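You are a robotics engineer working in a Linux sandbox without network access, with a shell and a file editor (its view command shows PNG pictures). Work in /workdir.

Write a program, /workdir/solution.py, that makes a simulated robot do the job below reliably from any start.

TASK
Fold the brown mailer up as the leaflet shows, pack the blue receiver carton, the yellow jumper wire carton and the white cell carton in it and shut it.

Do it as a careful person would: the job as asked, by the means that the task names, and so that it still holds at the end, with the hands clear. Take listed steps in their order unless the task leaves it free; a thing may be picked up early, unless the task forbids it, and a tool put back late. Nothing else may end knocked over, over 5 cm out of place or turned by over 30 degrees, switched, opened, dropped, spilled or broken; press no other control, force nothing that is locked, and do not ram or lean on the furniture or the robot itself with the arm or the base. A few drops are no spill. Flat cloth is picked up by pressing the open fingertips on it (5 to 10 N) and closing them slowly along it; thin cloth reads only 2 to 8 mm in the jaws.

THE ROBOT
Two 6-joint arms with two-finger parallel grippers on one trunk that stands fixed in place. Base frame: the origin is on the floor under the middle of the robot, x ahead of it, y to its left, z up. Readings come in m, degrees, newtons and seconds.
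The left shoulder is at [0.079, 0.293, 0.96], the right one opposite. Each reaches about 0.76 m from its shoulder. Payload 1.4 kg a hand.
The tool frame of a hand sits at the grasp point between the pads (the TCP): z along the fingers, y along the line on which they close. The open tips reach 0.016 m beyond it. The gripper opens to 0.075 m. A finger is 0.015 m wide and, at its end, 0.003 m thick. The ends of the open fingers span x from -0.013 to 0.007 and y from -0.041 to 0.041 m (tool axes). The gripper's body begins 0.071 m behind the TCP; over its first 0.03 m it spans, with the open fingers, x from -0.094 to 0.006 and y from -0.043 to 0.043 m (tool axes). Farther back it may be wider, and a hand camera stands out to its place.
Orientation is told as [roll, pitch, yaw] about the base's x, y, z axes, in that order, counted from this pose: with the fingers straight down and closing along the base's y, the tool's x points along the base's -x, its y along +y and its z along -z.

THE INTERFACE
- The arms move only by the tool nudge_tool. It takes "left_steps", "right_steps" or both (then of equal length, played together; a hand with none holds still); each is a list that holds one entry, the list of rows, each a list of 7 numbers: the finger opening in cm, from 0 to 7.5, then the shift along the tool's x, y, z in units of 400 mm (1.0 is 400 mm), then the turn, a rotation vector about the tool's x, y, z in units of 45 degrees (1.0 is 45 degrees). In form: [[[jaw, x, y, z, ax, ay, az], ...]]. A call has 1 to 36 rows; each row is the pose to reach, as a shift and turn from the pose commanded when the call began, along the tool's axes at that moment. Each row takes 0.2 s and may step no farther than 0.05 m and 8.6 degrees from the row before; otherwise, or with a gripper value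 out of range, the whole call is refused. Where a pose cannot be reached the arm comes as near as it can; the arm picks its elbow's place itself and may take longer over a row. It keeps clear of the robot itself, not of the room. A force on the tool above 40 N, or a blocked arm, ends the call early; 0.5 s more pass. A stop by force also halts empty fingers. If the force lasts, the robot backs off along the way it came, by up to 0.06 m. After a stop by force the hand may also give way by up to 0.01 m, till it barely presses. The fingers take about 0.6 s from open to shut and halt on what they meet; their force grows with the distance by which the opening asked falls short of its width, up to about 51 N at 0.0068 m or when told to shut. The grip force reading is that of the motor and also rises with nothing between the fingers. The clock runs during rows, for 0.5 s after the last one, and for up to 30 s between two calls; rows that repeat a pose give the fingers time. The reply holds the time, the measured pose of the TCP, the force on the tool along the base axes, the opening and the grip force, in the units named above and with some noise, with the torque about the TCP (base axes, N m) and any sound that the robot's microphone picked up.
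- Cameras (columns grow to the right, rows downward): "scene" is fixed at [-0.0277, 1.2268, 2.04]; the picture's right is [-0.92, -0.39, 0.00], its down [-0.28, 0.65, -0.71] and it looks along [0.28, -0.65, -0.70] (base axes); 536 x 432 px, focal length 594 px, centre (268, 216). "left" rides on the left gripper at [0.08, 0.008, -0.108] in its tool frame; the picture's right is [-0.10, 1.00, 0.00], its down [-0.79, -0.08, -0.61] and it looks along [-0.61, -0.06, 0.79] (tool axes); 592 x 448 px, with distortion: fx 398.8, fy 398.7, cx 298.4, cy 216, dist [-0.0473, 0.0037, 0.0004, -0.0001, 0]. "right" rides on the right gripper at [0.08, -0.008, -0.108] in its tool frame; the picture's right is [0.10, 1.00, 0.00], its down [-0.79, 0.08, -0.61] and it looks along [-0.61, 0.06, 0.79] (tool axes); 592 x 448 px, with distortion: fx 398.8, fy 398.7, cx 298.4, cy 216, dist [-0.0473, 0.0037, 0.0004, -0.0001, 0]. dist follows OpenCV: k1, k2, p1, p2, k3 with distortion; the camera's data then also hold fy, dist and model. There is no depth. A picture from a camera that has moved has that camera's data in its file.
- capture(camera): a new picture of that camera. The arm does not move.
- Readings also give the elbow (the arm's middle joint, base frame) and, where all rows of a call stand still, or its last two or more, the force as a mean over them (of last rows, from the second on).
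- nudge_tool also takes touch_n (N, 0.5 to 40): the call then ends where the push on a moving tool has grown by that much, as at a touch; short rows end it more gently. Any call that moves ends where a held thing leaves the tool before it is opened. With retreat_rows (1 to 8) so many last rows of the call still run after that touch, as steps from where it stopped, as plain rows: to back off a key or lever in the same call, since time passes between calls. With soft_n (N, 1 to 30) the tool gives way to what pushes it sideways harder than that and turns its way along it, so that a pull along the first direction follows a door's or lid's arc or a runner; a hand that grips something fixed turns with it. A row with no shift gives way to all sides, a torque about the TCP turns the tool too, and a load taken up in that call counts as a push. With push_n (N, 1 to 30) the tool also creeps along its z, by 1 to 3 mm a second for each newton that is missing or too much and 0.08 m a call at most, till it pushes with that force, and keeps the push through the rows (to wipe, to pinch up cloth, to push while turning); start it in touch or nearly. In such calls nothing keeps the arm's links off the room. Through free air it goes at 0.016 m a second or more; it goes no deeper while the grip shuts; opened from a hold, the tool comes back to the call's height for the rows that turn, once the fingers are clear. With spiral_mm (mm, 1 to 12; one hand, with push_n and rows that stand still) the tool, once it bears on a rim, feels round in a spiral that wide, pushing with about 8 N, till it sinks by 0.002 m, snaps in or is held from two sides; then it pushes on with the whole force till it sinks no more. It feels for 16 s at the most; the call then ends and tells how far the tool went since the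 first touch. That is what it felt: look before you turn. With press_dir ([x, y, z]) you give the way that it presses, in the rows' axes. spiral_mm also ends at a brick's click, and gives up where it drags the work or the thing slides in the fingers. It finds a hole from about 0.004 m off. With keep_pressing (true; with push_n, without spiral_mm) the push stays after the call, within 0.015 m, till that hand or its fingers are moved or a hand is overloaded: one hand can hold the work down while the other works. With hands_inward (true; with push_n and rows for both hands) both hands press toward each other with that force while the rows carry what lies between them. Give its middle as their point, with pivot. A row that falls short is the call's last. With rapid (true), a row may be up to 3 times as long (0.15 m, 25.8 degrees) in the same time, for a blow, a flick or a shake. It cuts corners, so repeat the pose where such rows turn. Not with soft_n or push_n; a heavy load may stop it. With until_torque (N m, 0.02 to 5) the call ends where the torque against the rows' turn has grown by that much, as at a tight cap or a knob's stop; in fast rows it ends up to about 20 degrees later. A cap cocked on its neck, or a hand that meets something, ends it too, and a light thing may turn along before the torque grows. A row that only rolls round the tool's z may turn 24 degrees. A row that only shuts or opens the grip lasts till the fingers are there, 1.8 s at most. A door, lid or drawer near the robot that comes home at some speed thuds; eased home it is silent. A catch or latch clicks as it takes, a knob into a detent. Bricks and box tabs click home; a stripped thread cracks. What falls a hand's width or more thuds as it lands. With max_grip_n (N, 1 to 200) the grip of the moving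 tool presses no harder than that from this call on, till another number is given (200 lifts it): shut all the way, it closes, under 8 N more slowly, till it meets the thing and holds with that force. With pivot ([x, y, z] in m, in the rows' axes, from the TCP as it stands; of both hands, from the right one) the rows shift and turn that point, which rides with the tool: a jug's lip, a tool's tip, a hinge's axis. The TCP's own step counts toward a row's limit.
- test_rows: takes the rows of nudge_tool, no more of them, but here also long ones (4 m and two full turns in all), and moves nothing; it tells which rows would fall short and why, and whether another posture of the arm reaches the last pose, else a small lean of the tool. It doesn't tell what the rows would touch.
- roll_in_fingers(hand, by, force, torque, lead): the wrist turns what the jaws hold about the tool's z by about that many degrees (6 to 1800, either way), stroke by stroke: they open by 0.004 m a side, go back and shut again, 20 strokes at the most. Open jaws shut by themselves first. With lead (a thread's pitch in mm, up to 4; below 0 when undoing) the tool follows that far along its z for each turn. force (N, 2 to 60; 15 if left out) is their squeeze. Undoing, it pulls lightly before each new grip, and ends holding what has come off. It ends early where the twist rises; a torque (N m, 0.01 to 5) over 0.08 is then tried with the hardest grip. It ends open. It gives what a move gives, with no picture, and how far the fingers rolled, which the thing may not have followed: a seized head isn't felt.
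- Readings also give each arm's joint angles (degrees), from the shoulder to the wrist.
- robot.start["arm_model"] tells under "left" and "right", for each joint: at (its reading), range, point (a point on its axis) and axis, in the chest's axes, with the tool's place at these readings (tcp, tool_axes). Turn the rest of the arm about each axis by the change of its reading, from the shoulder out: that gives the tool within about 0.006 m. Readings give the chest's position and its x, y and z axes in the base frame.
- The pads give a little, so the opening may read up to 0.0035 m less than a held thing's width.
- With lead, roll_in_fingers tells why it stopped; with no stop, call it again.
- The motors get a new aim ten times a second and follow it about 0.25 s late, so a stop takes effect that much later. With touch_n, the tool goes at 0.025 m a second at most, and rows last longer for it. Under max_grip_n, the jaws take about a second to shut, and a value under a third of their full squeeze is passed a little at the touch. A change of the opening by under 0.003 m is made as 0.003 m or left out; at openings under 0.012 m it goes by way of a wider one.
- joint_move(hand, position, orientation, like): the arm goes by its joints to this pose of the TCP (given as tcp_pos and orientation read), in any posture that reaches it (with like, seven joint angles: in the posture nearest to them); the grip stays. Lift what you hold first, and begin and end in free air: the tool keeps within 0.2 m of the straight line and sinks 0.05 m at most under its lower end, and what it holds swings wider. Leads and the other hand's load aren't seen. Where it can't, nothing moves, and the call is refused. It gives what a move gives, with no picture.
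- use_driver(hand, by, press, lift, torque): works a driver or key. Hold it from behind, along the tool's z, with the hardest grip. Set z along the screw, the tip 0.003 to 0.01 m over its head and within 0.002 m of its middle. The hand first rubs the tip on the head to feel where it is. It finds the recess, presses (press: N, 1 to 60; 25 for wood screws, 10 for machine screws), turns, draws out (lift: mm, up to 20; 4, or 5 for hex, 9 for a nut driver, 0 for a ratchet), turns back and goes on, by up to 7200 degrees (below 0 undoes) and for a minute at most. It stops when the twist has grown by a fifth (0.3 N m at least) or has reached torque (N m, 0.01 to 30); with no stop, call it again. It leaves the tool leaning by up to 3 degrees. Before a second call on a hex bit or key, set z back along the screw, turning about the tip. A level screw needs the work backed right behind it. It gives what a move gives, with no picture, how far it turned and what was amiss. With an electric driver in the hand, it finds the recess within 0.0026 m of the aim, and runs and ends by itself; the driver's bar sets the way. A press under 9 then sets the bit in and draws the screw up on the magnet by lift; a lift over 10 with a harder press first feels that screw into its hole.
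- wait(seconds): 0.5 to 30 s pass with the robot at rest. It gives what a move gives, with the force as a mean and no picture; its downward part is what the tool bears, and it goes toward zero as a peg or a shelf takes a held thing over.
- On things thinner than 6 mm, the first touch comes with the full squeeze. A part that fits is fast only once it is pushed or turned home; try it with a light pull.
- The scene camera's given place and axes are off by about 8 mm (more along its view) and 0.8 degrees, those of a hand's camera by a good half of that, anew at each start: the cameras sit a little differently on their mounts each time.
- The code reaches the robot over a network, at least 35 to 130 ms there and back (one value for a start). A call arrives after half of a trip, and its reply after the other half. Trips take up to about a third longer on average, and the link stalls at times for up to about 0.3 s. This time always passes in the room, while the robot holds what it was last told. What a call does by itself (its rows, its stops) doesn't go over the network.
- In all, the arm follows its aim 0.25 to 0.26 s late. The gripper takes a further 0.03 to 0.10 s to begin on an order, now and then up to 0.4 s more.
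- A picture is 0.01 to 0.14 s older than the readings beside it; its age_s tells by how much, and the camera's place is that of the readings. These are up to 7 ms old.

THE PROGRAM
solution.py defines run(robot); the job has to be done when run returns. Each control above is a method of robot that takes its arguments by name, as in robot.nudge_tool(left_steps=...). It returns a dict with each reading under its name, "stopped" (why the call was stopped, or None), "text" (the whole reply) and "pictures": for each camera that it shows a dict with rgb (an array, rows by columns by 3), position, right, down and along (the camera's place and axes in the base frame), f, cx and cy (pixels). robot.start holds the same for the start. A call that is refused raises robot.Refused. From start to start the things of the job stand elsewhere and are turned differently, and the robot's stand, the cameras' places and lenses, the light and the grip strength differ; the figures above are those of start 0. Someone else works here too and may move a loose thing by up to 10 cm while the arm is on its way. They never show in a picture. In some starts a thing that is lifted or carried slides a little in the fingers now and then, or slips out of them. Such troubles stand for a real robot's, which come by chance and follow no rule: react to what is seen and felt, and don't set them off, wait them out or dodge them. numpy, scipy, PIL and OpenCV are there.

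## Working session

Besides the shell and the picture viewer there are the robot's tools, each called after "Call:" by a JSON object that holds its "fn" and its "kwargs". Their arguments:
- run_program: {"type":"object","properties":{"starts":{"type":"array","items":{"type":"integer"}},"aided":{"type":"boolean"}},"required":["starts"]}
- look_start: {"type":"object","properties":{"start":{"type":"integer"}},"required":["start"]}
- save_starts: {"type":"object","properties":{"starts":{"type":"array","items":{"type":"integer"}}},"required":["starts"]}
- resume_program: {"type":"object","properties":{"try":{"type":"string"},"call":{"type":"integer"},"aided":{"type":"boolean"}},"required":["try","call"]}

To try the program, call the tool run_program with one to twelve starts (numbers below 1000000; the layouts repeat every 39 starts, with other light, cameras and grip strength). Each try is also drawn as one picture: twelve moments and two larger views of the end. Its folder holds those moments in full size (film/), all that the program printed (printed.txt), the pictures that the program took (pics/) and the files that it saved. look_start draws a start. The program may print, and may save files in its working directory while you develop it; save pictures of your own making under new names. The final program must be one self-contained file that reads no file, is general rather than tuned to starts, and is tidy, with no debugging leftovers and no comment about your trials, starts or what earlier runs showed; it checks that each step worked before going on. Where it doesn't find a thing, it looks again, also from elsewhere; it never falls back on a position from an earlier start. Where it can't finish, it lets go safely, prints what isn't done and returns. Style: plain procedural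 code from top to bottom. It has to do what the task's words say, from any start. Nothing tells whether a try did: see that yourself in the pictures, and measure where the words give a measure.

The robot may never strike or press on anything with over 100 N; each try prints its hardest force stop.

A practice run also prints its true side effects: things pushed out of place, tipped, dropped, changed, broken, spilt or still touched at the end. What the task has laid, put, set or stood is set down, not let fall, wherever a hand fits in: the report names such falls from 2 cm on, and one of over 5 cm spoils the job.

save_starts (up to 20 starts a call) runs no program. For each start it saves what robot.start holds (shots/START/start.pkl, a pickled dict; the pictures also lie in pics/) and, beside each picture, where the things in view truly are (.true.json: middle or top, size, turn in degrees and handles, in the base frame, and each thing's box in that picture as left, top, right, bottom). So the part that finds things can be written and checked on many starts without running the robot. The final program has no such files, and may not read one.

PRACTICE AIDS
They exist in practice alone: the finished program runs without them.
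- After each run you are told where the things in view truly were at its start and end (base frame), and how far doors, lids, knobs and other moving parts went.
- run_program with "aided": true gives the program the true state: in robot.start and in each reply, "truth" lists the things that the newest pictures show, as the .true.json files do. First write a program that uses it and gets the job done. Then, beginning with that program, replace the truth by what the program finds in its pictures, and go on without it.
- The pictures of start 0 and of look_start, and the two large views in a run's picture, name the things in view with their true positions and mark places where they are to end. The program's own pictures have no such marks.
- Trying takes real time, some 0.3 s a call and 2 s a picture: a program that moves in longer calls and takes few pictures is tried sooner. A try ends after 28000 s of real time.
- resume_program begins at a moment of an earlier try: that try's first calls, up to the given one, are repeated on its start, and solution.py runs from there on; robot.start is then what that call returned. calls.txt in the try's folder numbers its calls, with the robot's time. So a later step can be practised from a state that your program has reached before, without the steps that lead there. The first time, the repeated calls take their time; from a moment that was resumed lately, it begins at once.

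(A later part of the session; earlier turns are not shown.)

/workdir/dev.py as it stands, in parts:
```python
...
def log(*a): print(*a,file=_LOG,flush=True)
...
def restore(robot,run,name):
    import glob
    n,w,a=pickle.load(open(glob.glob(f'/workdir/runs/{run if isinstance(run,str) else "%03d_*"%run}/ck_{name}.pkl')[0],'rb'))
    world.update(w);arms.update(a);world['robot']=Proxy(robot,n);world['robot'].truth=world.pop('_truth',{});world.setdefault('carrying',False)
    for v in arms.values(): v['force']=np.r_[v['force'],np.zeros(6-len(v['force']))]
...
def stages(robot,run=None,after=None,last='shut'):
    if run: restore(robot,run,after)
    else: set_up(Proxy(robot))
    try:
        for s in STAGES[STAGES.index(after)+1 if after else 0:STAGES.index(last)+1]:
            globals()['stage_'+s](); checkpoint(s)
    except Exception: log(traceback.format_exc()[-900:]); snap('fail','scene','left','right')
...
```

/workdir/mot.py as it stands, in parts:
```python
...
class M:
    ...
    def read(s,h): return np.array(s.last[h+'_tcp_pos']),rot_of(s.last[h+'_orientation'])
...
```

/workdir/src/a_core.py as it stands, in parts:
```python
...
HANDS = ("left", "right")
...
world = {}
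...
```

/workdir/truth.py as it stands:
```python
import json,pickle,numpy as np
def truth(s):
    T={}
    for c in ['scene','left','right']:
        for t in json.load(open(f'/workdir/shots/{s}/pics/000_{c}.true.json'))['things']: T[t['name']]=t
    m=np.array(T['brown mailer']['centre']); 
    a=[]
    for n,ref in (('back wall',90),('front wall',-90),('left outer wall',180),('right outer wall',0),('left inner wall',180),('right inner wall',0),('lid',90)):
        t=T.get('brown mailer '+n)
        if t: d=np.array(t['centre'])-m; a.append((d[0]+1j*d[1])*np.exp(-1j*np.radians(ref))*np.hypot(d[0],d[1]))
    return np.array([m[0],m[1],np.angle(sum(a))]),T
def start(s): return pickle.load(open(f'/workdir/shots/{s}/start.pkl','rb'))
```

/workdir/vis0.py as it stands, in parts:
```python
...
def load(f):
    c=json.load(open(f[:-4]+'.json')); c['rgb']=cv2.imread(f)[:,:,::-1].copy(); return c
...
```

```bash
cd /workdir && cat src/d_fold.py src/e_sides.py
```

```text
# ----------------------------------------------------------------- folding
# A bench frame stands on the table under the mailer with x ahead. Points on it are told as
# (ahead, outward, up), outward being the side of the hand concerned.

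OTHER = {"left": "right", "right": "left"}


def bench_of(box=None):
    box = world["box"] if box is None else box
    quarters = np.round(heading(box) / (np.pi / 2))
    return box @ frame(turn(-Z * quarters * np.pi / 2))


def mirror(hand):
    return np.diag([1.0, -SIDE[hand], 1.0])


def hand_at(hand, bench, point, lean=0.0, pitch=0.0, yaw=0.0, touch=(0, 0, 0)):
    """The pose that puts a point of the hand at a point of the bench, the wrist leaning outward."""
    axes = spin(X, -lean) @ spin(Z, yaw) @ spin(Y, pitch) @ DOWN
    flip = mirror(hand)
    return bench @ frame(flip @ axes @ flip, flip @ (np.asarray(point, float) - axes @ touch))


def push(hand, bench, inward=0.0, down=0.0):
    return bench[:3, :3] @ mirror(hand) @ (0, -inward, -down)


def backed_off(pose, distance):
    return pose @ frame(origin=(0, 0, -distance))


def stand_by(hand, jaw=None):
    """Takes a hand to its side of the mailer, from where its camera sees it."""
    bench = flat_frame(*world["place"], 0)
    travel(hand, hand_at(hand, bench, (-0.08, 0.2, 0.19), 12, -17, -45), jaw, rest=2)


def on_arc(hinge, radius, angle, ahead=0.0, proud=0.004):
    """A point just outside a panel that turns up about a crease which runs ahead."""
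    cos, sin = np.cos(np.radians(angle)), np.sin(np.radians(angle))
    return ahead, hinge + radius * cos + proud * sin, BOARD / 2 + radius * sin - proud * cos


def hold_down(hand, bench, point, lean, pitch, high=0.08):
    """Presses the shut fingers on the card and leaves them there."""
    def at(height):
        return hand_at(hand, bench, (*point, height), lean, pitch)

    travel(hand, at(high), 0.0, rest=2)
    go(hand, at(0.015), rest=1)
    go(hand, at(0.005), (at(0.004), -16 * Z), speed=0.04, rest=2)


def let_go(hand, high=0.08):
    pose = arms[hand]["goal"]
    go(hand, pose, shifted(pose, 0.02 * Z), speed=0.05)
    go(hand, shifted(pose, high * Z))


def get_under(hand, bench, ahead, edge, jaw=0.075):
    """Lifts a panel's cut edge by friction, then tips the outer finger under it."""
    first = np.degrees(np.arcsin(0.006 / jaw))

    def at(out, up, lean=first, pitch=0.0, yaw=-8.0):
        return hand_at(hand, bench, (ahead, edge + out, up), lean, pitch, yaw, (-0.005, jaw / 2, 0))

    travel(hand, at(0.010, 0.06), jaw, rest=2)
    go(hand, at(0.010, 0.01), rest=2)
    settle(hand)
    go(hand, at(0.008, 0.001), (at(0.006, 0), push(hand, bench, 0, 4)), speed=0.03, rest=1)
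    go(hand, (at(0, 0), push(hand, bench, 4, 4)), (at(0, 0), push(hand, bench, 7, 4)),
       (at(0, 0), push(hand, bench, 5, 0)), speed=0.03, rest=1)
    force = push(hand, bench, 5, 0.5)
    go(hand, (at(-0.001, 0.016), force), speed=0.03, rest=1)
    go(hand, (at(-0.001, 0.016, first, -30), force), (at(-0.001, 0.016, 20, -30, 0), force),
       (at(-0.001, 0.016, 40, -30, 0), force), at(-0.014, 0.016, 50, -15, 0), speed=0.03, rest=1)


def across(hand, bench, angle):
    """The way in which a panel with a crease that runs ahead is pushed at this angle."""
    return push(hand, bench, np.sin(np.radians(angle)), -np.cos(np.radians(angle)))


def swing(hand, stages, force=2.0, limit=9.0):
    """Follows a panel through stages (pose, way to push, opening), with as much force as it takes to keep up."""
    for pose, along, jaw in stages:
        for _ in range(4):
            go(hand, (pose, force * along), speed=0.06, jaw=jaw, rest=1)
            lag = (pose - true_pose(hand))[:3, 3] @ along
            trace(hand, force, lag)
            levers = forward(hand, arms[hand]["q"], True)[1][:3].T @ along
            before, force = force, np.clip(force + 0.7 * lag / np.sum(levers ** 2 / STIFFNESS), 0, limit)
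            if lag < 0.007 or before == limit:
                break
    return force


# ----------------------------------------------------- front and back walls
# The blank is first turned until its lid points to the left.

PRESS_SPOTS = np.array([(x * side, y, 0) for side in (1, -1)
                        for x, y in ((0.11, -0.083), (0.125, 0), (0.11, 0.083), (0.105, 0.175), (0.19, 0))])
BLANK_MIDDLE = np.array([0.0, 0.05, 0.0])


def turning_path(blank, count=25):
    """Poses that turn the blank about its own middle while they take it to the work place."""
    angle = heading(blank) - 2 * np.pi * (heading(blank) > np.radians(150))
    begin, end = place(blank, BLANK_MIDDLE)[:2], world["place"] + BLANK_MIDDLE[:2]
    return [flat_frame(*(begin + share * (end - begin)), angle * (1 - share)) @ frame(origin=-BLANK_MIDDLE)
            for share in np.linspace(0, 1, count)]


def pressing_pose(hand, blank, spot, height):
    point = place(blank, spot)
    pitch = np.interp(point[0], (0.28, 0.34, 0.5, 0.6), (5, -12, -15, -35))
    return hand_at(hand, flat_frame(*point[:2], 0), (0, 0, height), 20, pitch)


def stroke(path, press=9.0):
    """Slides the flat blank along a path under the shut fingers of both hands."""
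    stages = path[0], path[len(path) // 2], path[-1]
    points = np.array([place(blank, PRESS_SPOTS) for blank in stages])
    usable = {hand: [i for i, spot in enumerate(PRESS_SPOTS) if points[:, i, 0].min() > world["near"] + 0.02
                     and all(fits(hand, pressing_pose(hand, blank, spot, 0.003)) for blank in stages)] for hand in HANDS}
    pairs = [(np.clip(points[:, i, 1] - points[:, j, 1], 0, 0.24).min() - 0.3 * np.abs(points[:, (i, j), 0] - 0.42).max(), i, j)
             for i in usable["left"] for j in usable["right"] if (points[:, i, 1] - points[:, j, 1]).min() > 0.14]
    if not pairs:
        return False
    spots = dict(zip(HANDS, PRESS_SPOTS[list(max(pairs)[1:])]))
    log("stroke", spots)

    def at(hand, blank, height=0.003):
        return pressing_pose(hand, blank, spots[hand], height)

    def drag(hand, a, b):
        step = (at(hand, b) - at(hand, a))[:3, 3]
        return at(hand, b), press * (0.6 * step / (np.linalg.norm(step) + 1e-4) - Z)

    for hand in HANDS:
        travel(hand, at(hand, path[0], 0.07), 0.0)
    move({hand: [at(hand, path[0], 0.015)] for hand in HANDS}, rest=1)
    move({hand: [at(hand, path[0], 0.004), (at(hand, path[0]), -press * Z)] for hand in HANDS}, 0.04, rest=2)
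    move({hand: [drag(hand, a, b) for a, b in zip(path, path[1:])] for hand in HANDS}, 0.3, rest=2)
    move({hand: [(at(hand, path[-1]), -2 * Z), at(hand, path[-1], 0.02), at(hand, path[-1], 0.07)] for hand in HANDS}, 0.08)
    world["box"] = path[-1]
    return True


def turn_blank():
    """One stroke toward the work place, as long a one as the hands can make."""
    first = turning_path(world["box"])
    turns = max(1, np.ceil(abs(wrap(heading(first[1]) - heading(first[0]))) * 24 / np.radians(48)))
    for count in (turns, turns + 1, 2 * turns + 1):
        if stroke(turning_path(world["box"], int(16 * count + 1))[:17]):
            break
    else:
        raise Unfinished("the hands can't slide the mailer to the work place")
    for hand in HANDS:
        stand_by(hand, 0.075)
    look_flat()


def blank_in_place():
    return np.linalg.norm(world["box"][:2, 3] - world["place"]) < 0.018 and abs(heading(world["box"])) < np.radians(9)


def wall_stage(hand, bench, angle, ahead, leans):
    """The shut fingers on the outside of the front or back wall."""
    pose = hand_at(hand, bench, on_arc(0.054, 0.05, angle, ahead), np.clip(115 - angle, *leans), -10)
    return pose, across(hand, bench, angle), 0.0


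def raise_back_wall():
    """Swings lid and back wall up by the tuck's edge, then folds the wall well past upright and holds it there."""
    hand, bench = "left", bench_of()

    def edge(angle, out=0.0):
        return hand_at(hand, bench, on_arc(0.054, 0.213 + out, angle, 0, 0.0015), 48, -15, 0, (0, 0.0375, 0))

    def stage(angle):
        return wall_stage(hand, bench, angle, 0, (25, 65))

    hold_down("right", bench, (0, 0.035), 52, -10)
    get_under(hand, bench, 0, 0.2815)
    go(hand, *[edge(angle) for angle in np.linspace(5, 115, 12)], speed=0.1, rest=3)
    mark("raised", hand)
    go(hand, *[edge(angle) for angle in np.linspace(115, 44, 6)], edge(44, 0.04), speed=0.1)
    go(hand, hand_at(hand, bench, (0, 0.26, 0.09), 55, -12), jaw=0.0, rest=3)
    go(hand, backed_off(stage(42)[0], 0.1), stage(42)[0], speed=0.1)
    swing(hand, [stage(angle) for angle in (55, 70, 85, 100, 112, 124, 134, 142, 148, 152)], 1, 9)
    mark("over", hand)
    for _ in range(4):
        world["robot"].wait(seconds=30)
    mark("over", hand)
    go(hand, *[stage(angle)[0] for angle in np.linspace(135, 66, 8)], backed_off(stage(66)[0], 0.08), speed=0.08)
    let_go("right", 0.05)
    go(hand, hand_at(hand, bench, (-0.02, 0.22, 0.12), 30, -10))
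    for hand in HANDS:
        stand_by(hand, 0.075)
    look("left", "back")


def raise_front_wall():
    """Tips the blank by its lid to get the fingers under the front wall, and folds that like the back wall."""
    hand, bench = "right", bench_of()

    def lid(angle, radius=0.195):
        return hand_at("left", bench, on_arc(0.054, radius, angle, 0, -0.004), 0, -10)

    def stage(angle):
        return wall_stage(hand, bench, angle, 0.04, (55, 62))

    def low(out, up):
        return hand_at(hand, bench, (0.04, out, up), 62, -10)

    travel(hand, low(0.15, 0.06), 0.0)
    travel("left", hand_at("left", bench, (0, 0.17, 0.27), 10, -20), 0.0)
    go("left", lid(96, 0.26), lid(96))
    go("left", *[lid(angle) for angle in np.linspace(96, 52, 10)], speed=0.08, rest=2)
    mark("tipped", "left")
    go(hand, low(0.13, 0.012), low(0.102, 0.005), rest=1)
    settle(hand)
    go("left", *[lid(angle) for angle in np.linspace(52, 100, 10)], speed=0.08, rest=2)
    hold_down("left", bench, (-0.025, 0.012), 2, -26)
    mark("held", hand)
    swing(hand, [stage(angle) for angle in np.arange(15, 146, 10)], 4)
    mark("over", hand)
    world["robot"].wait(seconds=25)
    go(hand, *[stage(angle)[0] for angle in np.linspace(140, 66, 8)], backed_off(stage(66)[0], 0.05), speed=0.06)
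    stand_by(hand, 0.075)
    look(hand, "front", "back")
    let_go("left", 0.11)
# --------------------------------------------------------------- the sides
# Here the lid points ahead.

def way_on(hand, bench, direction):
    return bench[:3, :3] @ mirror(hand) @ direction


def beside(hand, jaw=0.0):
    travel(hand, hand_at(hand, bench_of(), (0, 0.22, 0.12), 45, -15), jaw)


def pinch(hand, pose, force=200):
    """Shuts the jaws and tells how thick the thing between them is."""
    move({hand: [pose]}, jaw=0.0, rest=5, max_grip_n=force)
    return world["reply"][hand + "_grip_width"]


def flap_stage(hand, bench, hinge, end, angle, radius, height, lean, pitch):
    """The shut fingers on the outside of a flap whose crease stands upright at the far (+1) or near (-1) end."""
    cos, sin = np.cos(np.radians(angle)), np.sin(np.radians(angle))
    proud = 0.0035 + 0.005 * abs(cos)
    point = end * (0.054 - radius * sin + proud * cos), hinge + radius * cos + proud * sin, height
    return hand_at(hand, bench, point, lean, pitch), way_on(hand, bench, (-end * cos, -sin, 0)), 0.0


def fold_flap(hand, stage, approach, top, hold=20):
    """Folds a flap well past square and holds it there, so that it springs back to about square."""
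    go(hand, *approach, jaw=0.0, speed=0.12, rest=1)
    settle(hand)
    go(hand, stage(-10)[0], speed=0.08)
    swing(hand, [stage(angle) for angle in np.linspace(5, top, 12)], 1.5, 6)
    mark("flap", hand)
    world["robot"].wait(seconds=hold)
    go(hand, *[stage(angle)[0] for angle in np.linspace(top - 10, 62, 6)], backed_off(stage(62)[0], 0.07), speed=0.08)


def fold_back_ear(hand):
    """Folds the back ear in from the side, under the wing; low down, so that its wall stays upright."""
    def stage(angle):
        height = np.interp(angle, (0, 80), (0.02, 0.03))
        give = 0.001 if world["rolled"] else np.interp(angle, (-10, 25, 70, 120), (0.006, 0.003, 0.004, 0.009))
        return flap_stage(hand, shifted(bench, give * bench[:3, 0]), 0.0873, 1, angle,
                          np.interp(angle, (-35, -10), (0.045, 0.037)), height,
                          np.interp(angle, (0, 90), (60, 52)), np.interp(angle, (0, 50, 130), (-5, -15, -40)))

    bench = bench_of()
    fold_flap(hand, stage, [backed_off(stage(-35)[0], 0.07), stage(-35)[0]], 149 if world["rolled"] else 168)


def fold_front_ear(hand):
    def stage(angle):
        return flap_stage(hand, bench, 0.0873, -1, angle, 0.037, 0.036, 28, np.interp(angle, (-20, 20, 90, 140), (-22, -27, -20, -12)))

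    bench = bench_of()
    travel(hand, hand_at(hand, bench, (-0.05, 0.17, 0.12), 30, -25), 0.0)
    fold_flap(hand, stage, [shifted(stage(-20)[0], 0.045 * Z), stage(-20)[0]], 147)


def right_back_wall(hand):
    """Pushes the back wall upright from behind, under the wing."""
    def at(ahead, out=0.072):
        return hand_at(hand, bench, (ahead, out, 0.034), 66, 3, 0, (0.0065, 0, 0))

    bench = bench_of()
    go(hand, hand_at(hand, bench, (0.02, 0.19, 0.09), 50, -10), at(0.085, 0.16), at(0.085), jaw=0.0)
    go(hand, at(0.062), (at(0.055), way_on(hand, bench, (-2, 0, 0))), speed=0.03, rest=2)
    mark("upright", hand)
    go(hand, at(0.07), at(0.075, 0.10), speed=0.03)
    go(hand, at(0.075, 0.16), hand_at(hand, bench, (0.02, 0.20, 0.09), 30, -5))


def roll_stage(hand, bench, outer, rolled, lean, jaw=None, outside=None):
    """The inner fingertip on the inner wall, which has rolled so far on the outer wall."""
    def toward(angle):
        return np.array([np.cos(np.radians(angle)), np.sin(np.radians(angle))])

    total = outer + rolled
    radius = np.interp(rolled, (100, 150), (0.042, 0.054))
    out, up = (np.array([0.0909, 0.0015]) + 0.063 * toward(outer) + 0.0067 * toward(outer + min(rolled, 90))
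               + radius * toward(total) + 0.0025 * toward(total - 90))
    jaw = outside - out - 0.001 if jaw is None else jaw
    ahead, pitch = (np.interp(total, (60, 150), ends) for ends in ((0, 0.02), (-25, -44)))
    pose = hand_at(hand, bench, (ahead, out, up), lean, pitch, 0, (0.004, -jaw / 2 - 0.001, 0))
    return pose, across(hand, bench, min(total, 185)), jaw


def palm_press(hand, bench, force, lean=0.0):
    """The pose astride a rolled wall in which the palm bears on its top, and the wrench for that."""
    pose = hand_at(hand, bench, (0.023, 0.087, 0.011), lean, -44)
    return pose, np.r_[-force * Z, np.cross(pose[:3, :3] @ (0.006, 0, -0.085), -force * Z)]


def roll_side(hand):
    """Raises the outer wall, rolls the inner wall down over the ears and pinches the two together."""
    def lifted(angle, out=0.0):
        return hand_at(hand, bench, on_arc(0.0909, 0.116 + out, angle, 0, 0.0015), 48, -20, 0, (0, 0.02, 0))

    def stage(*values):
        return roll_stage(hand, bench, *values)

    bench = bench_of()
    get_under(hand, bench, 0, 0.2203, 0.04)
    go(hand, *[(lifted(a), across(hand, bench, a)) for a in np.linspace(10, 88, 12)], speed=0.08, rest=2)
    go(hand, *[lifted(a) for a in np.linspace(88, 35, 6)], lifted(35, 0.04), speed=0.1)
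    mark("let", hand)
    first = stage(30, 0, 55, 0)[0]
    go(hand, backed_off(first, 0.04), jaw=0.0, rest=3)
    go(hand, first, speed=0.08)
    force = swing(hand, [stage(45, 0, 55, 0), stage(60, 0, 48, 0), stage(75, 0, 40, 0), stage(90, 0, 35, 0),
                         stage(90, 15, 30, 0.015), stage(90, 30, 25, 0.02), stage(90, 45, 20, 0.03),
                         stage(90, 60, 15, 0.045), stage(90, 75, 8, 0.06)], 1, 6)
    mark("r75", hand)
    swing(hand, [stage(90, rolled, 0, None, outside) for rolled, outside in
                 ((90, 0.108), (105, 0.108), (120, 0.104), (135, 0.097), (150, 0.095), (155, 0.095))], force, 8)
    mark("r155", hand)
    astride = palm_press(hand, bench, 0)[0]
    for jaw in (0.027, 0.02, 0.013):
        go(hand, (shifted(astride, way_on(hand, bench, (0, 0.004 - jaw / 2, 0))), -2 * Z), jaw=jaw, rest=2)
    fine("j13")
    pinch(hand, astride)
    aside = (true_pose(hand) - astride)[:3, 3] @ bench[:3, 1]
    world["box"] = shifted(world["box"], aside * bench[:3, 1])
    go(hand, palm_press(hand, bench_of(), 5), rest=1)
    fine("pinched")


def latch(hand, clicks):
    """Presses the pinched wall down with the palm till its tabs click into their slots."""
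    bench = bench_of()
    for lean, press, squeeze in ((-5, 20, 10), (-7, 23, 14), (-2, 23, 5), (-5, 23, 8)):
        pinch(hand, palm_press(hand, bench, 0))
        fine("hard")
        go(hand, palm_press(hand, bench, press, lean), rest=2)
        fine("palm")
        pinch(hand, palm_press(hand, bench, press, lean), squeeze)
        fine("eased")
        if world["clicks"] > clicks:
            break
    else:
        raise Unfinished("no click")
    pinch(hand, palm_press(hand, bench, 18), 20)
    fine("home")
    astride = palm_press(hand, bench, 0)[0]
    go(hand, astride, rest=1)
    go(hand, shifted(astride, 0.005 * Z), jaw=0.03, rest=3)
    go(hand, backed_off(shifted(astride, 0.03 * Z), 0.05), hand_at(hand, bench, (-0.06, 0.13, 0.13), 5, -30), speed=0.12)


def grip_front(hand, bench, out):
    """Pinches the front wall, so far to the hand's side."""
    def at(rise):
        return hand_at(hand, bench @ frame(spin(Y, -2), (-0.054, 0, 0)), (0, out + 0.4 * rise, 0.038 + rise), 0, -40, -90)

    travel(hand, at(0.075), 0.036)
    go(hand, at(0), speed=0.1, rest=1)
    settle(hand)
    log("front", pinch(hand, at(0), 30))


def hold_front(hand, x, y, out=0.044):
    """Takes the mailer by its front wall to a place, with its lid ahead, and holds it down there."""
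    box, target = world["box"], flat_frame(x, y, -np.pi / 2)
    grip_front(hand, box @ frame(spin(Z, 90)), out)
    grip = np.linalg.inv(box) @ arms[hand]["goal"]
    shares = np.linspace(0, 1, 3 + int(gap(box, target)[1] / 10))
    path = [frame(blend(box, target, share)[:3, :3], blend(box, target, share ** 2)[:3, 3]) for share in shares]
    go(hand, *[shifted(stop @ grip, 0.004 * Z) for stop in path], speed=0.06, rest=1)
    settle(hand)
    go(hand, target @ grip, (target @ grip, -8 * Z), speed=0.03, rest=2)
    world.update(box=target, place=np.array([x, y]))


def free_front(hand):
    pose = arms[hand]["goal"]
    go(hand, pose, rest=1)
    go(hand, pose, jaw=0.036, rest=2)
    go(hand, backed_off(shifted(pose, 0.03 * Z), 0.07), speed=0.12)
    stand_by(hand, 0.075)


def fold_side(hand):
    sign = "+" if hand == "right" else "-"
    stand_by(hand, 0.075)
    look(hand, "back")
    beside(hand)
    fold_back_ear(hand)
    stand_by(hand, 0.075)
    look(hand, "back", "back ear" + sign)
    fold_front_ear(hand)
    stand_by(hand, 0.075)
    look(hand, "back", "back ear" + sign, "front ear" + sign)
    checkpoint("ears" + sign)
    if hand == "right":
        beside(hand)
        right_back_wall(hand)
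    clicks = world["clicks"]
    roll_side(hand)
    checkpoint("astride" + sign)
    free_front(OTHER[hand])
    latch(hand, clicks)
    world["rolled"].append(hand)
    stand_by(hand, 0.075)
    look(hand, "outer" + sign, "inner" + sign)
```

```bash
cd /workdir && cat src/f_pack.py src/g_lid.py src/h_main.py
```

```text
# ------------------------------------------------------------- the cartons
# A carton's frame stands on the table under its middle, with x along its length.

CARTONS = {"blue": (0.062, 0.042, 0.017), "yellow": (0.070, 0.038, 0.016), "white": (0.050, 0.036, 0.018)}
GRIP = tool((0.002, 0, 0.007), 0, -33)
PACKING_PLACE = np.array([0.42, 0.07])


def footprint(name, pose):
    length, width, _ = CARTONS[name]
    return place(pose, np.array([(1, 1, 0), (-1, 1, 0), (-1, -1, 0), (1, -1, 0)]) * (length, width, 0) / 2)[:, :2]


def room_from(polygons, point):
    """How far a point lies outside the nearest of some polygons."""
    return -max([cv2.pointPolygonTest(np.float32(corners), (float(point[0]), float(point[1])), True)
                 for corners in polygons] + [-1.0])


def other_footprints(name):
    return [footprint(other, pose) for other, pose in world["cartons"].items() if other != name]


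def outline_at(box):
    return place(box, np.c_[OUTLINE, np.zeros(len(OUTLINE))])[:, :2]


def dragging_pose(point):
    """The shut fingertips at a point, with the wrist leaning so that the arm can follow, or None."""
    distance = np.linalg.norm((point - arms["right"]["point"][0])[:2])
    for lean in (0, 15, -15, 30, 45):
        pitch = np.interp(distance, (0.3, 0.5, 0.7), (0, -20, -55)) + lean
        pose = tool(point, bearing("right", point) * np.clip((distance - 0.3) / 0.2, 0, 1), pitch)
        if pitch < 37 and fits("right", pose):
            return pose
    return None


def room_for(pose, jaw):
    """How far the hand's hull in this pose stays from the mailer."""
    corners = hand_corners(jaw)
    points = place(pose, (corners[:, None] * 2 + corners).reshape(-1, 3) / 3)
    poses, rooms = panel_poses(world["box"], world["angles"]), []
    for name, (_, _, _, outline) in PANELS.items():
        local = place(np.linalg.inv(poses[name]), points)
        rooms.append(np.linalg.norm(local - np.clip(local, (*outline.min(0), 0), (*outline.max(0), BOARD)), axis=1).min())
    return min(rooms)


def travel_round(pose, jaw=None, rest=0):
    """Takes the right hand to a pose, by a detour where the mailer stands in its way."""
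    x, y = world["box"][:2, 3]
    near, far = (tool((x + ahead, max(y - 0.23, -0.2), TABLE + 0.13), 10, pitch) for ahead, pitch in ((-0.07, -15), (0.13, -30)))
    ways = []
    for stops in ([], [near], [far], [near, far], [far, near]):
        begin, path = arms["right"]["q"], []
        for stop in stops + [pose]:
            path += joint_path("right", begin, stop)
            begin = solve("right", stop, 0.5)
        ways.append((min(room_for(step, arms["right"]["jaw"] if jaw is None else jaw) for step in path), path))
        if ways[-1][0] > min(0.025, room_for(pose, 0.075) - 0.002):
            break
    log("way", np.array([way[0] for way in ways])) if len(ways) > 1 else 0
    go("right", *max(ways, key=lambda way: way[0])[1], speed=0.22, jaw=jaw, rest=rest)


def drag_path(name, goals, obstacles):
    """Poses that slide a carton to the nearest of some places to which the way is free."""
    begin = world["cartons"][name][:3, 3] + CARTONS[name][2] * Z
    obstacles = obstacles + other_footprints(name)

    def cost(goal):
        way = [min(room_from(obstacles, begin[:2] + share * (goal - begin[:2])), 0.045) for share in np.linspace(0, 1, 9)]
        return np.linalg.norm(goal - begin[:2]) + 10 * (way[0] - min(way)) + 10 * max(0, 0.06 - room_from(obstacles, goal))

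    goal = np.r_[min(goals, key=cost), begin[2]]
    path = [dragging_pose(begin + share * (goal - begin)) for share in np.linspace(0, 1, 5)]
    if any(pose is None for pose in path):
        raise Unfinished(f"the {name} carton is out of reach")
    return path


def drag(name, path):
    """Slides a carton under the shut fingertips."""
    step = (path[-1] - path[0])[:3, 3]
    log("drag", name, path[0][:3, 3], path[-1][:3, 3])
    travel_round(shifted(path[0], 0.07 * Z), 0.0, rest=2)
    go("right", shifted(path[0], 0.012 * Z), rest=1)
    settle("right")
    go("right", (path[0], -5 * Z), speed=0.03, rest=2)
    go("right", *[(pose, 2.5 * unit(step) - 5 * Z) for pose in path], speed=0.07, rest=2)
    go("right", (path[-1], -Z), shifted(path[-1], 0.02 * Z), shifted(path[-1], 0.07 * Z), speed=0.08)
    world["cartons"][name] = shifted(world["cartons"][name], step)
    look_carton(name)


def free_places():
    """Places on the right of the table to which a carton may be slid."""
    return [np.array((x, y)) for x in np.arange(max(world["near"] + 0.04, 0.25), min(world["far"] - 0.02, 0.68), 0.015)
            for y in np.arange(world["right"], -0.02, 0.015)]


def clear_cartons():
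    """Slides every carton out of the room that the mailer and the hands need for the folding."""
    x, y = world["place"]
    needed = [outline_at(box) for box in turning_path(world["box"], 13)]
    needed.append(np.array([(x - 0.12, y), (x - 0.2, y - 0.1), (x - 0.1, y - 0.22), (x + 0.16, y - 0.22), (x + 0.24, y - 0.1), (x + 0.2, y)]))
    for _ in range(9):
        rooms = {name: min(room_from(needed, corner) for corner in footprint(name, pose)) for name, pose in world["cartons"].items()}
        crowding = [name for name in rooms if rooms[name] < 0.004]
        if not crowding:
            return
        goals = [goal for goal in free_places() if room_from(needed, goal) > 0.046]
        if not goals:
            break
        name = min(crowding, key=lambda name: world["cartons"][name][1, 3])
        drag(name, drag_path(name, goals, [outline_at(world["box"])]))
    raise Unfinished("there is no room to fold the mailer")


def walls_outline(margin=0.0):
    corners = np.array([(1, 1, 0), (-1, 1, 0), (-1, -1, 0), (1, -1, 0)]) * (0.0925 + margin, 0.056 + margin, 0)
    return place(world["box"], corners)[:, :2]


def grasp_of(name, place_at=None):
    """The carton's frame, where it lies or at another place, turned to suit the hand's usual grip; or None."""
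    lying = world["cartons"][name]
    lying = lying if place_at is None else flat_frame(*place_at, heading(lying))
    for half in sorted((0, 180), key=lambda half: abs(wrap(heading(lying) + np.radians(half - 45)))):
        carton = lying @ frame(spin(Z, half))
        poses = [shifted(carton @ GRIP, height * Z) for height in (0, 0.045, 0.09)]
        tips = place(carton, [(0, side * (CARTONS[name][1] / 2 + 0.013), 0) for side in (1, -1)])
        if (min(room_from(other_footprints(name), tip) for tip in tips) > 0.013
                and all(fits("right", pose) and room_for(pose, 0.075) > 0.012 for pose in poses)):
            return carton
    return None


def pick(name):
    """Takes a carton from the table; tells whether it is in the hand."""
    jaw = CARTONS[name][1] + 0.022
    travel_round(shifted(grasp_of(name) @ GRIP, 0.09 * Z), 0.075)
    go("right", shifted(grasp_of(name) @ GRIP, 0.04 * Z), rest=2)
    look_carton(name, False)
    if grasp_of(name) is None:
        return False
    pose = grasp_of(name) @ GRIP
    go("right", shifted(pose, 0.04 * Z), shifted(pose, 0.02 * Z), jaw=jaw, rest=1)
    settle("right")
    go("right", pose, speed=0.06, rest=1)
    settle("right")
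    width = pinch("right", pose, 20)
    log("picked", name, width)
    go("right", shifted(pose, 0.085 * Z), speed=0.12)
    return abs(width - CARTONS[name][1]) < 0.005


def in_mailer(across, up):
    """The grip of a carton over the mailer's floor; higher up it keeps away from the lid."""
    return bench_of() @ frame(origin=(np.interp(up, (0.012, 0.07, 0.09), (0.003, -0.008, -0.035)), across, BOARD + up)) @ GRIP


def set_down(name, across):
    """Lowers the carton in the hand on the mailer's floor and lets go of it."""
    travel_round(in_mailer(across, 0.09), rest=1)
    go("right", in_mailer(across, 0.075), speed=0.08, rest=1)
    settle("right")
    go("right", in_mailer(across, 0.012), speed=0.08, rest=1)
    settle("right")
    go("right", (in_mailer(across, 0), -2.5 * Z), speed=0.03, rest=2)
    mark("down", "right", ("right",))
    go("right", in_mailer(across, 0), jaw=CARTONS[name][1] + 0.006, rest=3)
    go("right", *[in_mailer(across, up) for up in (0.02, 0.07, 0.09)], speed=0.1)
    del world["cartons"][name]


def spread(width):
    """Opens the fingers between the first two cartons to make room for the third."""
    go("right", in_mailer(0, 0.09), jaw=0.0, rest=1)
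    go("right", in_mailer(0, 0.07), in_mailer(0, 0.02), speed=0.1, rest=1)
    settle("right")
    go("right", in_mailer(0, 0), speed=0.05, rest=1)
    for jaw in np.linspace(0.012, width, 5):
        go("right", in_mailer(0, 0), jaw=jaw, rest=1)
    go("right", in_mailer(0, 0), jaw=0.035, rest=1)
    go("right", *[in_mailer(0, up) for up in (0.02, 0.07, 0.09)], speed=0.1)


def move_mailer(x, y):
    """Has the left hand carry the open mailer to a place, unless it stands there."""
    if np.linalg.norm(world["box"][:2, 3] - (x, y)) > 0.015 or abs(heading(world["box"]) + np.pi / 2) > 0.12:
        travel_round(park_pose("right"))
        hold_front("left", x, y)
        free_front("left")
        look("left")
        travel("left", park_pose("left"))


def fetch():
    """Gets one of the cartons that are left into the hand, sliding it within reach first if need be."""
    handy = PACKING_PLACE + (-0.02, -0.195)
    for _ in range(8):
        move_mailer(*PACKING_PLACE)
        name = min(world["cartons"], key=lambda name: (grasp_of(name) is None, np.linalg.norm(world["cartons"][name][:2, 3] - handy)))
        if grasp_of(name) is None:
            goals = [goal for goal in free_places() if goal[0] < 0.5 and goal[1] < -0.09 and grasp_of(name, goal) is not None]
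            if not goals:
                break
            path = drag_path(name, goals, [walls_outline()])
            if min(room_for(shifted(pose, up * Z), 0.0) for pose in path for up in (0, 0.07)) < 0.015:
                move_mailer(*PACKING_PLACE + (0, 0.14))
            drag(name, path)
        elif pick(name):
            return name
    raise Unfinished("a carton can't be picked up")


def pack():
    for across in (0.028, -0.028, 0.0):
        if not across:
            spread(CARTONS[next(iter(world["cartons"]))][1] + 0.010)
            mark("spread", None, ("right",)); cartons()
        set_down(fetch(), across)
        keep("inside", [take("right")]); cartons()
    travel_round(park_pose("right"), 0.075)
# ----------------------------------------------------------------- the lid
# Angles of the lid and the tuck are counted from upright, toward the robot.

LID_CREASE = np.array([0.055, 0.0, 0.0647])


def leaning(angle):
    """The directions along a panel and out of its outer face."""
    axes = spin(Y, -angle)
    return axes[:, 2], axes[:, 0]


def hold_side(hand):
    """Presses the shut fingers on the top of a side wall, clear of the lid's way."""
    def at(up):
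        return hand_at(hand, bench, (-0.035, 0.0885, up), 30, -25)

    bench = bench_of()
    travel(hand, backed_off(at(0.08), 0.06), 0.0)
    go(hand, at(0.076), rest=1)
    settle(hand)
    go(hand, at(0.067), (at(0.066), -18 * Z), speed=0.03, rest=2)


def leave(hand, distance=0.07):
    pose = arms[hand]["goal"]
    go(hand, pose, backed_off(shifted(pose, 0.01 * Z), 0.01), speed=0.05)
    go(hand, backed_off(shifted(pose, 0.01 * Z), distance))
    stand_by(hand, 0.075)


def tuck_grip(bench, angle, out=0.048):
    corner = LID_CREASE + 0.1048 * leaning(-1)[0]
    return bench @ frame(spin(Y, -angle), corner) @ hand_at("right", np.eye(4), (0, out, 0.028), 0, -85, -90)


def crease_tuck(top=95):
    """Takes the tuck by its right end and turns it down about its crease."""
    bench = bench_of()
    travel("right", tuck_grip(bench, 0, 0.15), 0.04)
    go("right", tuck_grip(bench, 0), speed=0.1, rest=1)
    settle("right")
    log(pinch("right", tuck_grip(bench, 0)))
    twist = np.r_[0, 0, 0, -0.2 * bench[:3, 1]]
    go("right", *[(tuck_grip(bench, angle), twist) for angle in np.linspace(0, top, 13)[1:]], rest=1)
    mark("tuck", "right")
    go("right", *[tuck_grip(bench, a) for a in np.linspace(top, 55, 6)])
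    go("right", tuck_grip(bench, 55), jaw=0.03, rest=2)
    go("right", tuck_grip(bench, 55, 0.17))
    stand_by("right", 0.075)
    look("right", "lid", "tuck")


def fold_wing(hand, top):
    def stage(angle):
        pose, way, jaw = flap_stage(hand, bench, 0.0793, 1, angle, 0.043, 0.12, 52,
                                    np.interp(angle, (0, 50, 130, 160), (-13, -20, -40, -50)))
        return shifted(pose, 0.002 * bench[:3, 0]), way, jaw

    bench = bench_of()
    beside(hand)
    fold_flap(hand, stage, [backed_off(stage(-35)[0], 0.07), stage(-35)[0]], top)
    stand_by(hand, 0.075)
    look(hand, "lid", "wing+" if hand == "right" else "wing-")


def across_lid(bench, point, roll):
    """The left hand with its jaws along the line ahead and its wrist rolled toward the robot."""
    return bench @ frame(spin(Y, -roll), point) @ tool((0, 0, 0), -90, -25) @ frame(origin=(-0.005, 0, 0))


def on_corner(bench, lid, tuck, radius=0.04):
    """The near fingertip on the tuck, the far one on the lid; the pose, the force it takes and the opening."""
    near = LID_CREASE + 0.1048 * leaning(lid)[0] + np.array([radius, 0.0015]) @ leaning(lid + tuck)
    roll = np.interp(lid, (0, 35, 60), (8, 10, 32))
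    jaw = (0.002 + radius * np.sin(np.radians(tuck))) / np.cos(np.radians(lid - roll))
    jaw += np.interp(tuck, (75, 100), (0.012, 0))
    pose = across_lid(bench, near + spin(Y, -roll) @ X * jaw / 2, roll)
    force = -np.interp(tuck, (50, 100), (0.5, 4.3)) * leaning(lid + tuck)[1] - np.interp(lid, (25, 45), (0, 2.4)) * leaning(lid)[1]
    return pose, bench[:3, :3] @ force, jaw


def on_lid(bench, lid, jaw, roll, radius=0.07):
    """The far fingertip on the lid."""
    far = LID_CREASE + np.array([radius, 0.0015]) @ leaning(lid)
    return across_lid(bench, far - spin(Y, -roll) @ X * jaw / 2, roll), -3.5 * bench[:3, :3] @ leaning(lid)[1], jaw


def steer(hand, stages, extra, plane, limit):
    """Follows stages (pose, force, opening), adding the force within a plane that keeps the tips on their way."""
    for pose, force, jaw in stages:
        go(hand, (pose, force + extra), speed=0.06, jaw=jaw, rest=1)
        lag = (pose - true_pose(hand))[:3, 3]
        levers = forward(hand, arms[hand]["q"], True)[1][:3]
        extra = extra + 0.4 * np.linalg.solve(levers / STIFFNESS @ levers.T + 0.002 * np.eye(3), lag)
        extra -= plane * (extra @ plane)
        extra *= min(1, limit / np.linalg.norm(extra))
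    return extra


def shut_lid():
    hand, bench = "left", bench_of()
    first = on_corner(bench, 0, 45)[0]
    travel(hand, shifted(first, 0.04 * Z + 0.08 * bench[:3, 1]), 0.045)
    go(hand, shifted(first, 0.04 * Z), shifted(first, 0.01 * Z), rest=1)
    settle(hand)
    extra = np.zeros(3)
    for part in (((3, 55), (8, 65), (14, 75), (20, 85), (26, 94), (32, 102), (38, 108)), ((44, 112), (50, 113), (55, 113)),
                 ((59, 113),), ((63, 112),)):
        extra = steer(hand, [on_corner(bench, lid, tuck) for lid, tuck in part], extra, bench[:3, 1], 2.5)
        mark("l%d" % part[-1][0], hand)
    steer(hand, [on_lid(bench, *stage) for stage in ((66, 0.05, 32), (70, 0.056, 25), (74, 0.06, 15), (79, 0.06, 8),
                                                     (85, 0.06, 0), (90, 0.06, 0))], np.zeros(3), bench[:3, 1], 8)
    go(hand, (on_lid(bench, 90, 0.06, 0)[0], -12 * Z), rest=2)
    mark("pressed", hand)
    world["robot"].wait(seconds=30)
    let_go(hand)
    stand_by(hand, 0.075)
# ------------------------------------------------------------------ the job

def choose_place():
    """Keeps the work within the stretch of table on which the things lie."""
    outline = outline_at(world["box"])
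    corners = np.vstack([footprint(name, pose) for name, pose in world["cartons"].items()])
    world["near"] = min(walls_outline()[:, 0].min(), corners[:, 0].min())
    world["far"] = max(outline[:, 0].max(), corners[:, 0].max(), 0.62)
    world["right"] = min(-0.15, min(pose[1, 3] for pose in world["cartons"].values()))
    world["place"] = np.array([np.clip(world["far"] - 0.235, 0.4, 0.43), 0.13])


def stage_found():
    find_mailer()
    find_cartons()
    choose_place()


def stage_placed():
    clear_cartons()
    for _ in range(8):
        if not blank_in_place():
            turn_blank()
    calibrate_again()


def stage_back():
    for hand in HANDS:
        stand_by(hand, 0.075)
    look("left")
    raise_back_wall()


def stage_front():
    raise_front_wall()


def stage_round():
    world["rolled"] = []
    travel("right", park_pose("right"))
    hold_front("left", 0.43, 0.155, 0.01)
    free_front("left")
    look("left")
    hold_front("left", 0.435, 0.155, 0.066)


def stage_right():
    fold_side("right")


def stage_left():
    hold_front("right", 0.42, 0.10)
    fold_side("left")


def stage_packed():
    pack()


def stage_wings():
    for hand, top in (("right", 170), ("left", 160)):
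        look(OTHER[hand])
        hold_front(OTHER[hand], 0.44, 0.15)
        look(hand)
        fold_wing(hand, top)
        free_front(OTHER[hand])


def stage_tuck():
    look("left")
    hold_side("left")
    look("right")
    crease_tuck()
    leave("left")


def stage_shut():
    look("right")
    hold_side("right")
    look("left", "lid", "tuck")
    shut_lid()
    leave("right")
    look("left", "lid")
    for hand in HANDS:
        travel(hand, park_pose(hand))


STAGES = ["found", "placed", "back", "front", "round", "right", "left", "packed", "wings", "tuck", "shut"]
```

```bash
cd /workdir && cat dev.py e.py off.py lg.sh build.py
```

```text
# ---- development helpers (not part of the final program)
import pickle,os,sys,time as _time,traceback
np.set_printoptions(precision=4,suppress=True,linewidth=200)
_LOG=open('log.txt','a')
def log(*a): print(*a,file=_LOG,flush=True)
class Proxy:
    def __init__(s,robot,n=0): s.r=robot;s.n=n;s.start=robot.start;s.Refused=robot.Refused;s.truth={}
    def __getattr__(s,name):
        f=getattr(s.r,name)
        def call(**k):
            s.n+=1; r=f(**k)
            for t in r.get('truth') or []: s.truth[t['name']]=dict(t,n=s.n)
            x=[l for l in r['text'].split('\n') if not l.startswith(('time_s','left_','right_','chest','taken','left joints allow','right joints allow'))]
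            if (x or r.get('stopped')) and name!='test_rows': log('  !',s.n,r.get('stopped') or '',' / '.join(x)[:300])
            return r
        return call
def checkpoint(name):
    n=world['robot'].n
    pickle.dump((n,dict({k:v for k,v in world.items() if k!='robot'},_truth=world['robot'].truth),arms),open(f'ck_{name}.pkl','wb')); log('CK',name,n)
def restore(robot,run,name):
    import glob
    n,w,a=pickle.load(open(glob.glob(f'/workdir/runs/{run if isinstance(run,str) else "%03d_*"%run}/ck_{name}.pkl')[0],'rb'))
    world.update(w);arms.update(a);world['robot']=Proxy(robot,n);world['robot'].truth=world.pop('_truth',{});world.setdefault('carrying',False)
    for v in arms.values(): v['force']=np.r_[v['force'],np.zeros(6-len(v['force']))]
_SN=[0]
def snap(tag,*cams):
    out=[]
    for c in cams or ('scene',):
        v=take(c);_SN[0]+=1;out.append(v)
        cv2.imwrite(f's{_SN[0]:03d}_{tag}_{c[0]}.png',v['rgb'][:,:,::-1])
    log(tag,angles()); return out
def angles():
    T=world['robot'].truth; n=world['robot'].n
    s=' '.join(''.join(w[0] for w in k.split()[2:])+('d' if k.endswith('lid') else '')+('g' if k.endswith('wing') else '')+'=%.0f'%t['now'] for k,t in sorted(T.items()) if 'now' in t and t['n']>n-4 and abs(t['now'])>0.6)
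    m=T.get('brown mailer')
    return s+(f" | {m['centre']} {m['yaw']} t{m['tilt']}" if m else '')
def where(hand,B=None):
    p=true_pose(hand); g=arms[hand]['goal']
    if B is not None: p=np.linalg.inv(B)@p; g=np.linalg.inv(B)@g
    return f"{hand[0]} at {np.round(p[:3,3]*1000,1)} goal {np.round(g[:3,3]*1000,1)} dq {np.round(np.degrees(inverse(hand,arms[hand]['sent'],arms[hand]['q'])[0]-read_joints(hand)),1)} F {world['reply'][hand+'_contact_force']}"
def test(paths):
    to_tcp=frame(origin=-TIP);steps={}
    for hand,poses in paths.items():
        back=np.linalg.inv(arms[hand]['sent']@to_tcp);rows=[]
        for pose in poses:
            q=inverse(hand,pose,arms[hand]['q'])[0]; step=back@forward(hand,q-arms[hand]['offset'])@to_tcp
            rows.append(np.r_[100*arms[hand]['jaw'],step[:3,3]/0.4,turn_of(step[:3,:3])/np.radians(45)].tolist())
        steps[hand+'_steps']=[rows]
    return world['robot'].test_rows(**steps)['text']
def low(hand,pose,jaw): return (place(pose,grippts(hand,jaw))[:,2].min()-TABLE)*1000
_move=move
def move(paths,speed=0.15,jaw=None,rest=0,**o):
    for hand,poses in paths.items():
        j=jaw.get(hand) if isinstance(jaw,dict) else jaw; j=arms[hand]['jaw'] if j is None else j
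        for k,p in enumerate(poses):
            p=p[0] if isinstance(p,tuple) else p
            z=low(hand,p,max(j,arms[hand]['jaw']) if k==0 else j)
            if z<-2.5: log(f'  ?? {hand} stop {k} is {z:.0f} mm under the table')
    _move(paths,speed,jaw,rest,**o)
    c=clearance(read_joints('left')+arms['left']['offset'],arms['left']['jaw'],read_joints('right')+arms['right']['offset'],arms['right']['jaw'])
    d=clearance(*[v for h in HANDS for v in (inverse(h,arms[h]['sent'],arms[h]['q'])[0],arms[h]['jaw'])])
    if c[0]<0.015 or d[0]<0.025: log(f'  ?? arms {c[0]*1000:.0f} mm apart {c[1]} {c[2]}; commanded {d[0]*1000:.0f} {d[1]} {d[2]}')
def mark(tag,hand=None,cams=None):
    if hand: log('   ',where(hand,bench_of()))
    snap(tag,*(cams or ('scene',)))
def raw_box():
    T=world['robot'].truth; m=T['brown mailer']; yaw=np.radians(m['yaw']); P=[(0,0)];Q=[m['centre'][:2]]
    for k,p in (('front wall',(0,-0.054)),('back wall',(0,0.054)),('left outer wall',(-0.0909,0)),('right outer wall',(0.0909,0))):
        t=T.get('brown mailer '+k)
        if t and t['n']==m['n']: P.append(p);Q.append(t['pivot'][:2])
    P=np.array(P);Q=np.array(Q)
    f=least_squares(lambda v:np.r_[((P@turn(Z*v[2])[:2,:2].T+v[:2])-Q).ravel()/0.0003,(v[2]-yaw)/0.005],np.r_[Q[0],yaw]).x
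    return flat_frame(*f)
def true_box(): return world['corr']@raw_box()
NAMES={'front':'front wall','back':'back wall','lid':'lid','tuck':'tuck flap'}
for _s,_w in (('+','right'),('-','left')):
    NAMES.update({'front ear'+_s:_w+' front ear','back ear'+_s:_w+' back ear','wing'+_s:_w+' lid wing','outer'+_s:_w+' outer wall','top'+_s:_w+' wall top','inner'+_s:_w+' inner wall'})
def true_angles():
    T=world['robot'].truth; return {k:T['brown mailer '+v]['now'] for k,v in NAMES.items() if 'brown mailer '+v in T}
def keep(tag,views,**more):
    _SN[0]+=1; n=world['robot'].n
    for v in views: cv2.imwrite(f"s{_SN[0]:03d}_{tag}_{v['name'][0]}.png",v['rgb'][:,:,::-1])
    pickle.dump(dict(tag=tag,views=views,world={k:v for k,v in world.items() if k not in('robot','views','reply')},arms=arms,box=true_box(),angles=true_angles(),
        cartons={c:true_carton(c) for c in CARTONS if any(k.startswith(c) for k in world['robot'].truth)},truth=world['robot'].truth,n=n,**more),open(f'k{_SN[0]:03d}.pkl','wb'))
def look(hand,*names):
    views=[take(hand),take('scene')]; keep('look',views,names=names)
    d=np.linalg.inv(world['box'])@true_box(); world['box']=true_box(); world['angles']=true_angles()
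    log('look',hand[0],names,angles(),'moved',np.round(d[:2,3]*1000),round(np.degrees(heading(d)),1))
def look_flat(): look('right')
def look_carton(name,move_there=True):
    if move_there:
        p=world['cartons'][name][:3,3]
        travel_round(carton_view(p),0.075,rest=2)
    keep('carton',[take('right'),take('scene')],name=name)
    d=np.linalg.inv(world['cartons'][name])@true_carton(name); world['cartons'][name]=true_carton(name); log('carton',name,world['cartons'][name][:2,3],'moved',np.round(d[:2,3]*1000),round(np.degrees(heading(d))))
def carton_view(point):
    for pitch in (10,0,-10,20,-20,-30,30):
        for yaw in (0,30,-30,60):
            pose=looking_pose('right',point,0.26,bearing('right',point)+yaw,pitch)
            if pose[2,3]>TABLE+0.06 and fits('right',pose) and room_for(pose,0.075)>0.02: return pose
    raise Unfinished('no view')
def find_cartons():
    for p in ((0.3,-0.12),(0.45,-0.12),(0.62,-0.1)):
        travel('right',carton_view(np.r_[p,TABLE]),0.075,rest=2); keep('search',[take('right'),take('scene')])
    world['cartons']={n:true_carton(n) for n in CARTONS}
def stages(robot,run=None,after=None,last='shut'):
    if run: restore(robot,run,after)
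    else: set_up(Proxy(robot))
    try:
        for s in STAGES[STAGES.index(after)+1 if after else 0:STAGES.index(last)+1]:
            globals()['stage_'+s](); checkpoint(s)
    except Exception: log(traceback.format_exc()[-900:]); snap('fail','scene','left','right')
def guarded(f):
    def run(robot):
        try: f(robot)
        except Exception: log(traceback.format_exc()[-600:]); snap('fail','scene','left','right')
    return run
TRACE=[0]
def trace(hand,force,lag):
    if not TRACE[0]: return
    take('scene'); take(hand); a=true_angles(); B=np.linalg.inv(bench_of()); log(' '.join(f'{k}={a[k]:.0f}' for k in TRACE[0]),f'    f={force:.1f} lag={lag*1000:.1f}',np.round((B@true_pose(hand))[:3,3]*1000),np.round((B@arms[hand]['goal'])[:3,3]*1000))
def true_carton(name):
    t=[v for k,v in world['robot'].truth.items() if k.startswith(name)][0]
    return world['corr']@flat_frame(*t['centre'][:2],np.radians(t['yaw']+90))
def cartons():
    take('scene')
    B=np.linalg.inv(bench_of(true_box()))
    for n in CARTONS:
        t=[v for k,v in world['robot'].truth.items() if k.startswith(n)][0]; c=B@true_carton(n)
        log('   ',n,np.round(c[:2,3]*1000),round(np.degrees(heading(c))),t['centre'][2],t['tilt'],'age',world['robot'].n-t['n'])
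def fine(tag):
    take('scene'); a=true_angles(); log(tag,' '.join(f'{k}={v:.1f}' for k,v in a.items() if abs(v)>3 and k[:3] in ('top','inn','bac') and 'ear' not in k),'w',[world['reply'][h+'_grip_width'] for h in HANDS],'clicks',world['clicks'])
def found_box():
    take('scene'); old=world.get('corr'); world['corr']=world['box']@np.linalg.inv(raw_box())
    if old is not None:
        d=np.linalg.inv(old@raw_box())@world['box']; log('recal moved',np.round(d[:2,3]*1000,1),round(np.degrees(heading(d)),2))
        world['cartons']={n:world['corr']@np.linalg.inv(old)@p for n,p in world['cartons'].items()}
@guarded
def run(robot):
    restore(robot,'082_start1','round'); hand='right'
    stand_by(hand,0.075); look(hand); beside(hand); TRACE[0]=('back','back ear+','wing+','front ear+')
    fold_back_ear(hand); stand_by(hand,0.075); look(hand)
import build,types
exec(build.lib())
from truth import truth,start
np.set_printoptions(precision=2,suppress=True,linewidth=200)
def begin(s):
    d=start(s); world.clear(); arms.clear(); set_up(types.SimpleNamespace(start=d)); return {n:view_of(n,d['pictures'][n]) for n in d['pictures']}
import pickle,re
exec(open('/workdir/shape.py').read())
def ck(run,name):
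    import glob
    n,w,a=pickle.load(open(glob.glob(f'/workdir/runs/{run if isinstance(run,str) else "%03d_*"%run}/ck_{name}.pkl')[0],'rb')); world.update(w); arms.update(a)
def marg(hand,P):
    q=solve(hand,P,0)
    if q is None: return '  -  '
    m=np.degrees(np.minimum(q-arms[hand]['range'][:,0],arms[hand]['range'][:,1]-q)); return '%2.0f J%d'%(m.min(),m.argmin()+1)
BOXED={'front':89,'back':89}
for s in '+-': BOXED.update({'front ear'+s:90,'back ear'+s:90,'outer'+s:90,'top'+s:80,'inner'+s:100})
#!/bin/bash
# lg.sh [run prefix] : compact logs of all tries of a run (default: newest)
r=${1:-$(ls /workdir/runs | tail -1 | cut -c1-3)}
for d in /workdir/runs/${r}*; do echo "== $(basename $d)"
sed -E 's/ +/ /g; /^ [lr] at/d; s/ rbe=(89|90)//; s/ rfe=(89|90)//; s/ lbe=(89|90)//; s/ lfe=(89|90)//; s/ row=90//; s/ low=90//; s/; the commanded pose.*//; /^ File|^ [a-z_]+\(|^ raise|^Trace|^$|^way/d' $d/log.txt | grep -Ev "${V:-^XXX}" | grep -E "${G:-.}" | cut -c1-${W:-170} | tail -${N:-200}; tail -5 $d/printed.txt; done
import sys,glob
def lib(): return '\n\n'.join(open(f).read() for f in sorted(glob.glob('/workdir/src/*.py')))
if __name__=='__main__':
    files=sys.argv[1:] or ['shape.py','dev.py','e.py']
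    open('/workdir/solution.py','w').write(lib()+''.join('\n\n'+open('/workdir/'+f).read() for f in files))
```

```bash
cd /workdir && python3 - <<'E'
s=open('dev.py').read()
old=s[s.index("def restore("):s.index("    world.update(w);arms")]
new='''def restore(robot,run,name):
    import glob
    runs=run if isinstance(run,(list,tuple)) else [run]
    cands=[pickle.load(open(f,'rb')) for r in runs for f in glob.glob(f'/workdir/runs/{r if isinstance(r,str) else "%03d"%r}*/ck_{name}.pkl') if os.path.dirname(f)!=os.getcwd()]
    def far(c): return abs(c[1]['reply']['time_s']-robot.start['time_s'])*0.01+sum(np.abs(np.array(c[1]['reply'][h+'_joint angles'])-robot.start[h+'_joint angles']).sum() for h in HANDS)
    n,w,a=min(cands,key=far); log('restored',n,round(far((n,w,a)),2))
'''
open('dev.py','w').write(s.replace(old,new))
E
cat > e.py <<'E'
def run(robot): stages(robot,'082','round','left')
E
python3 build.py
```

```text
(no output)
```

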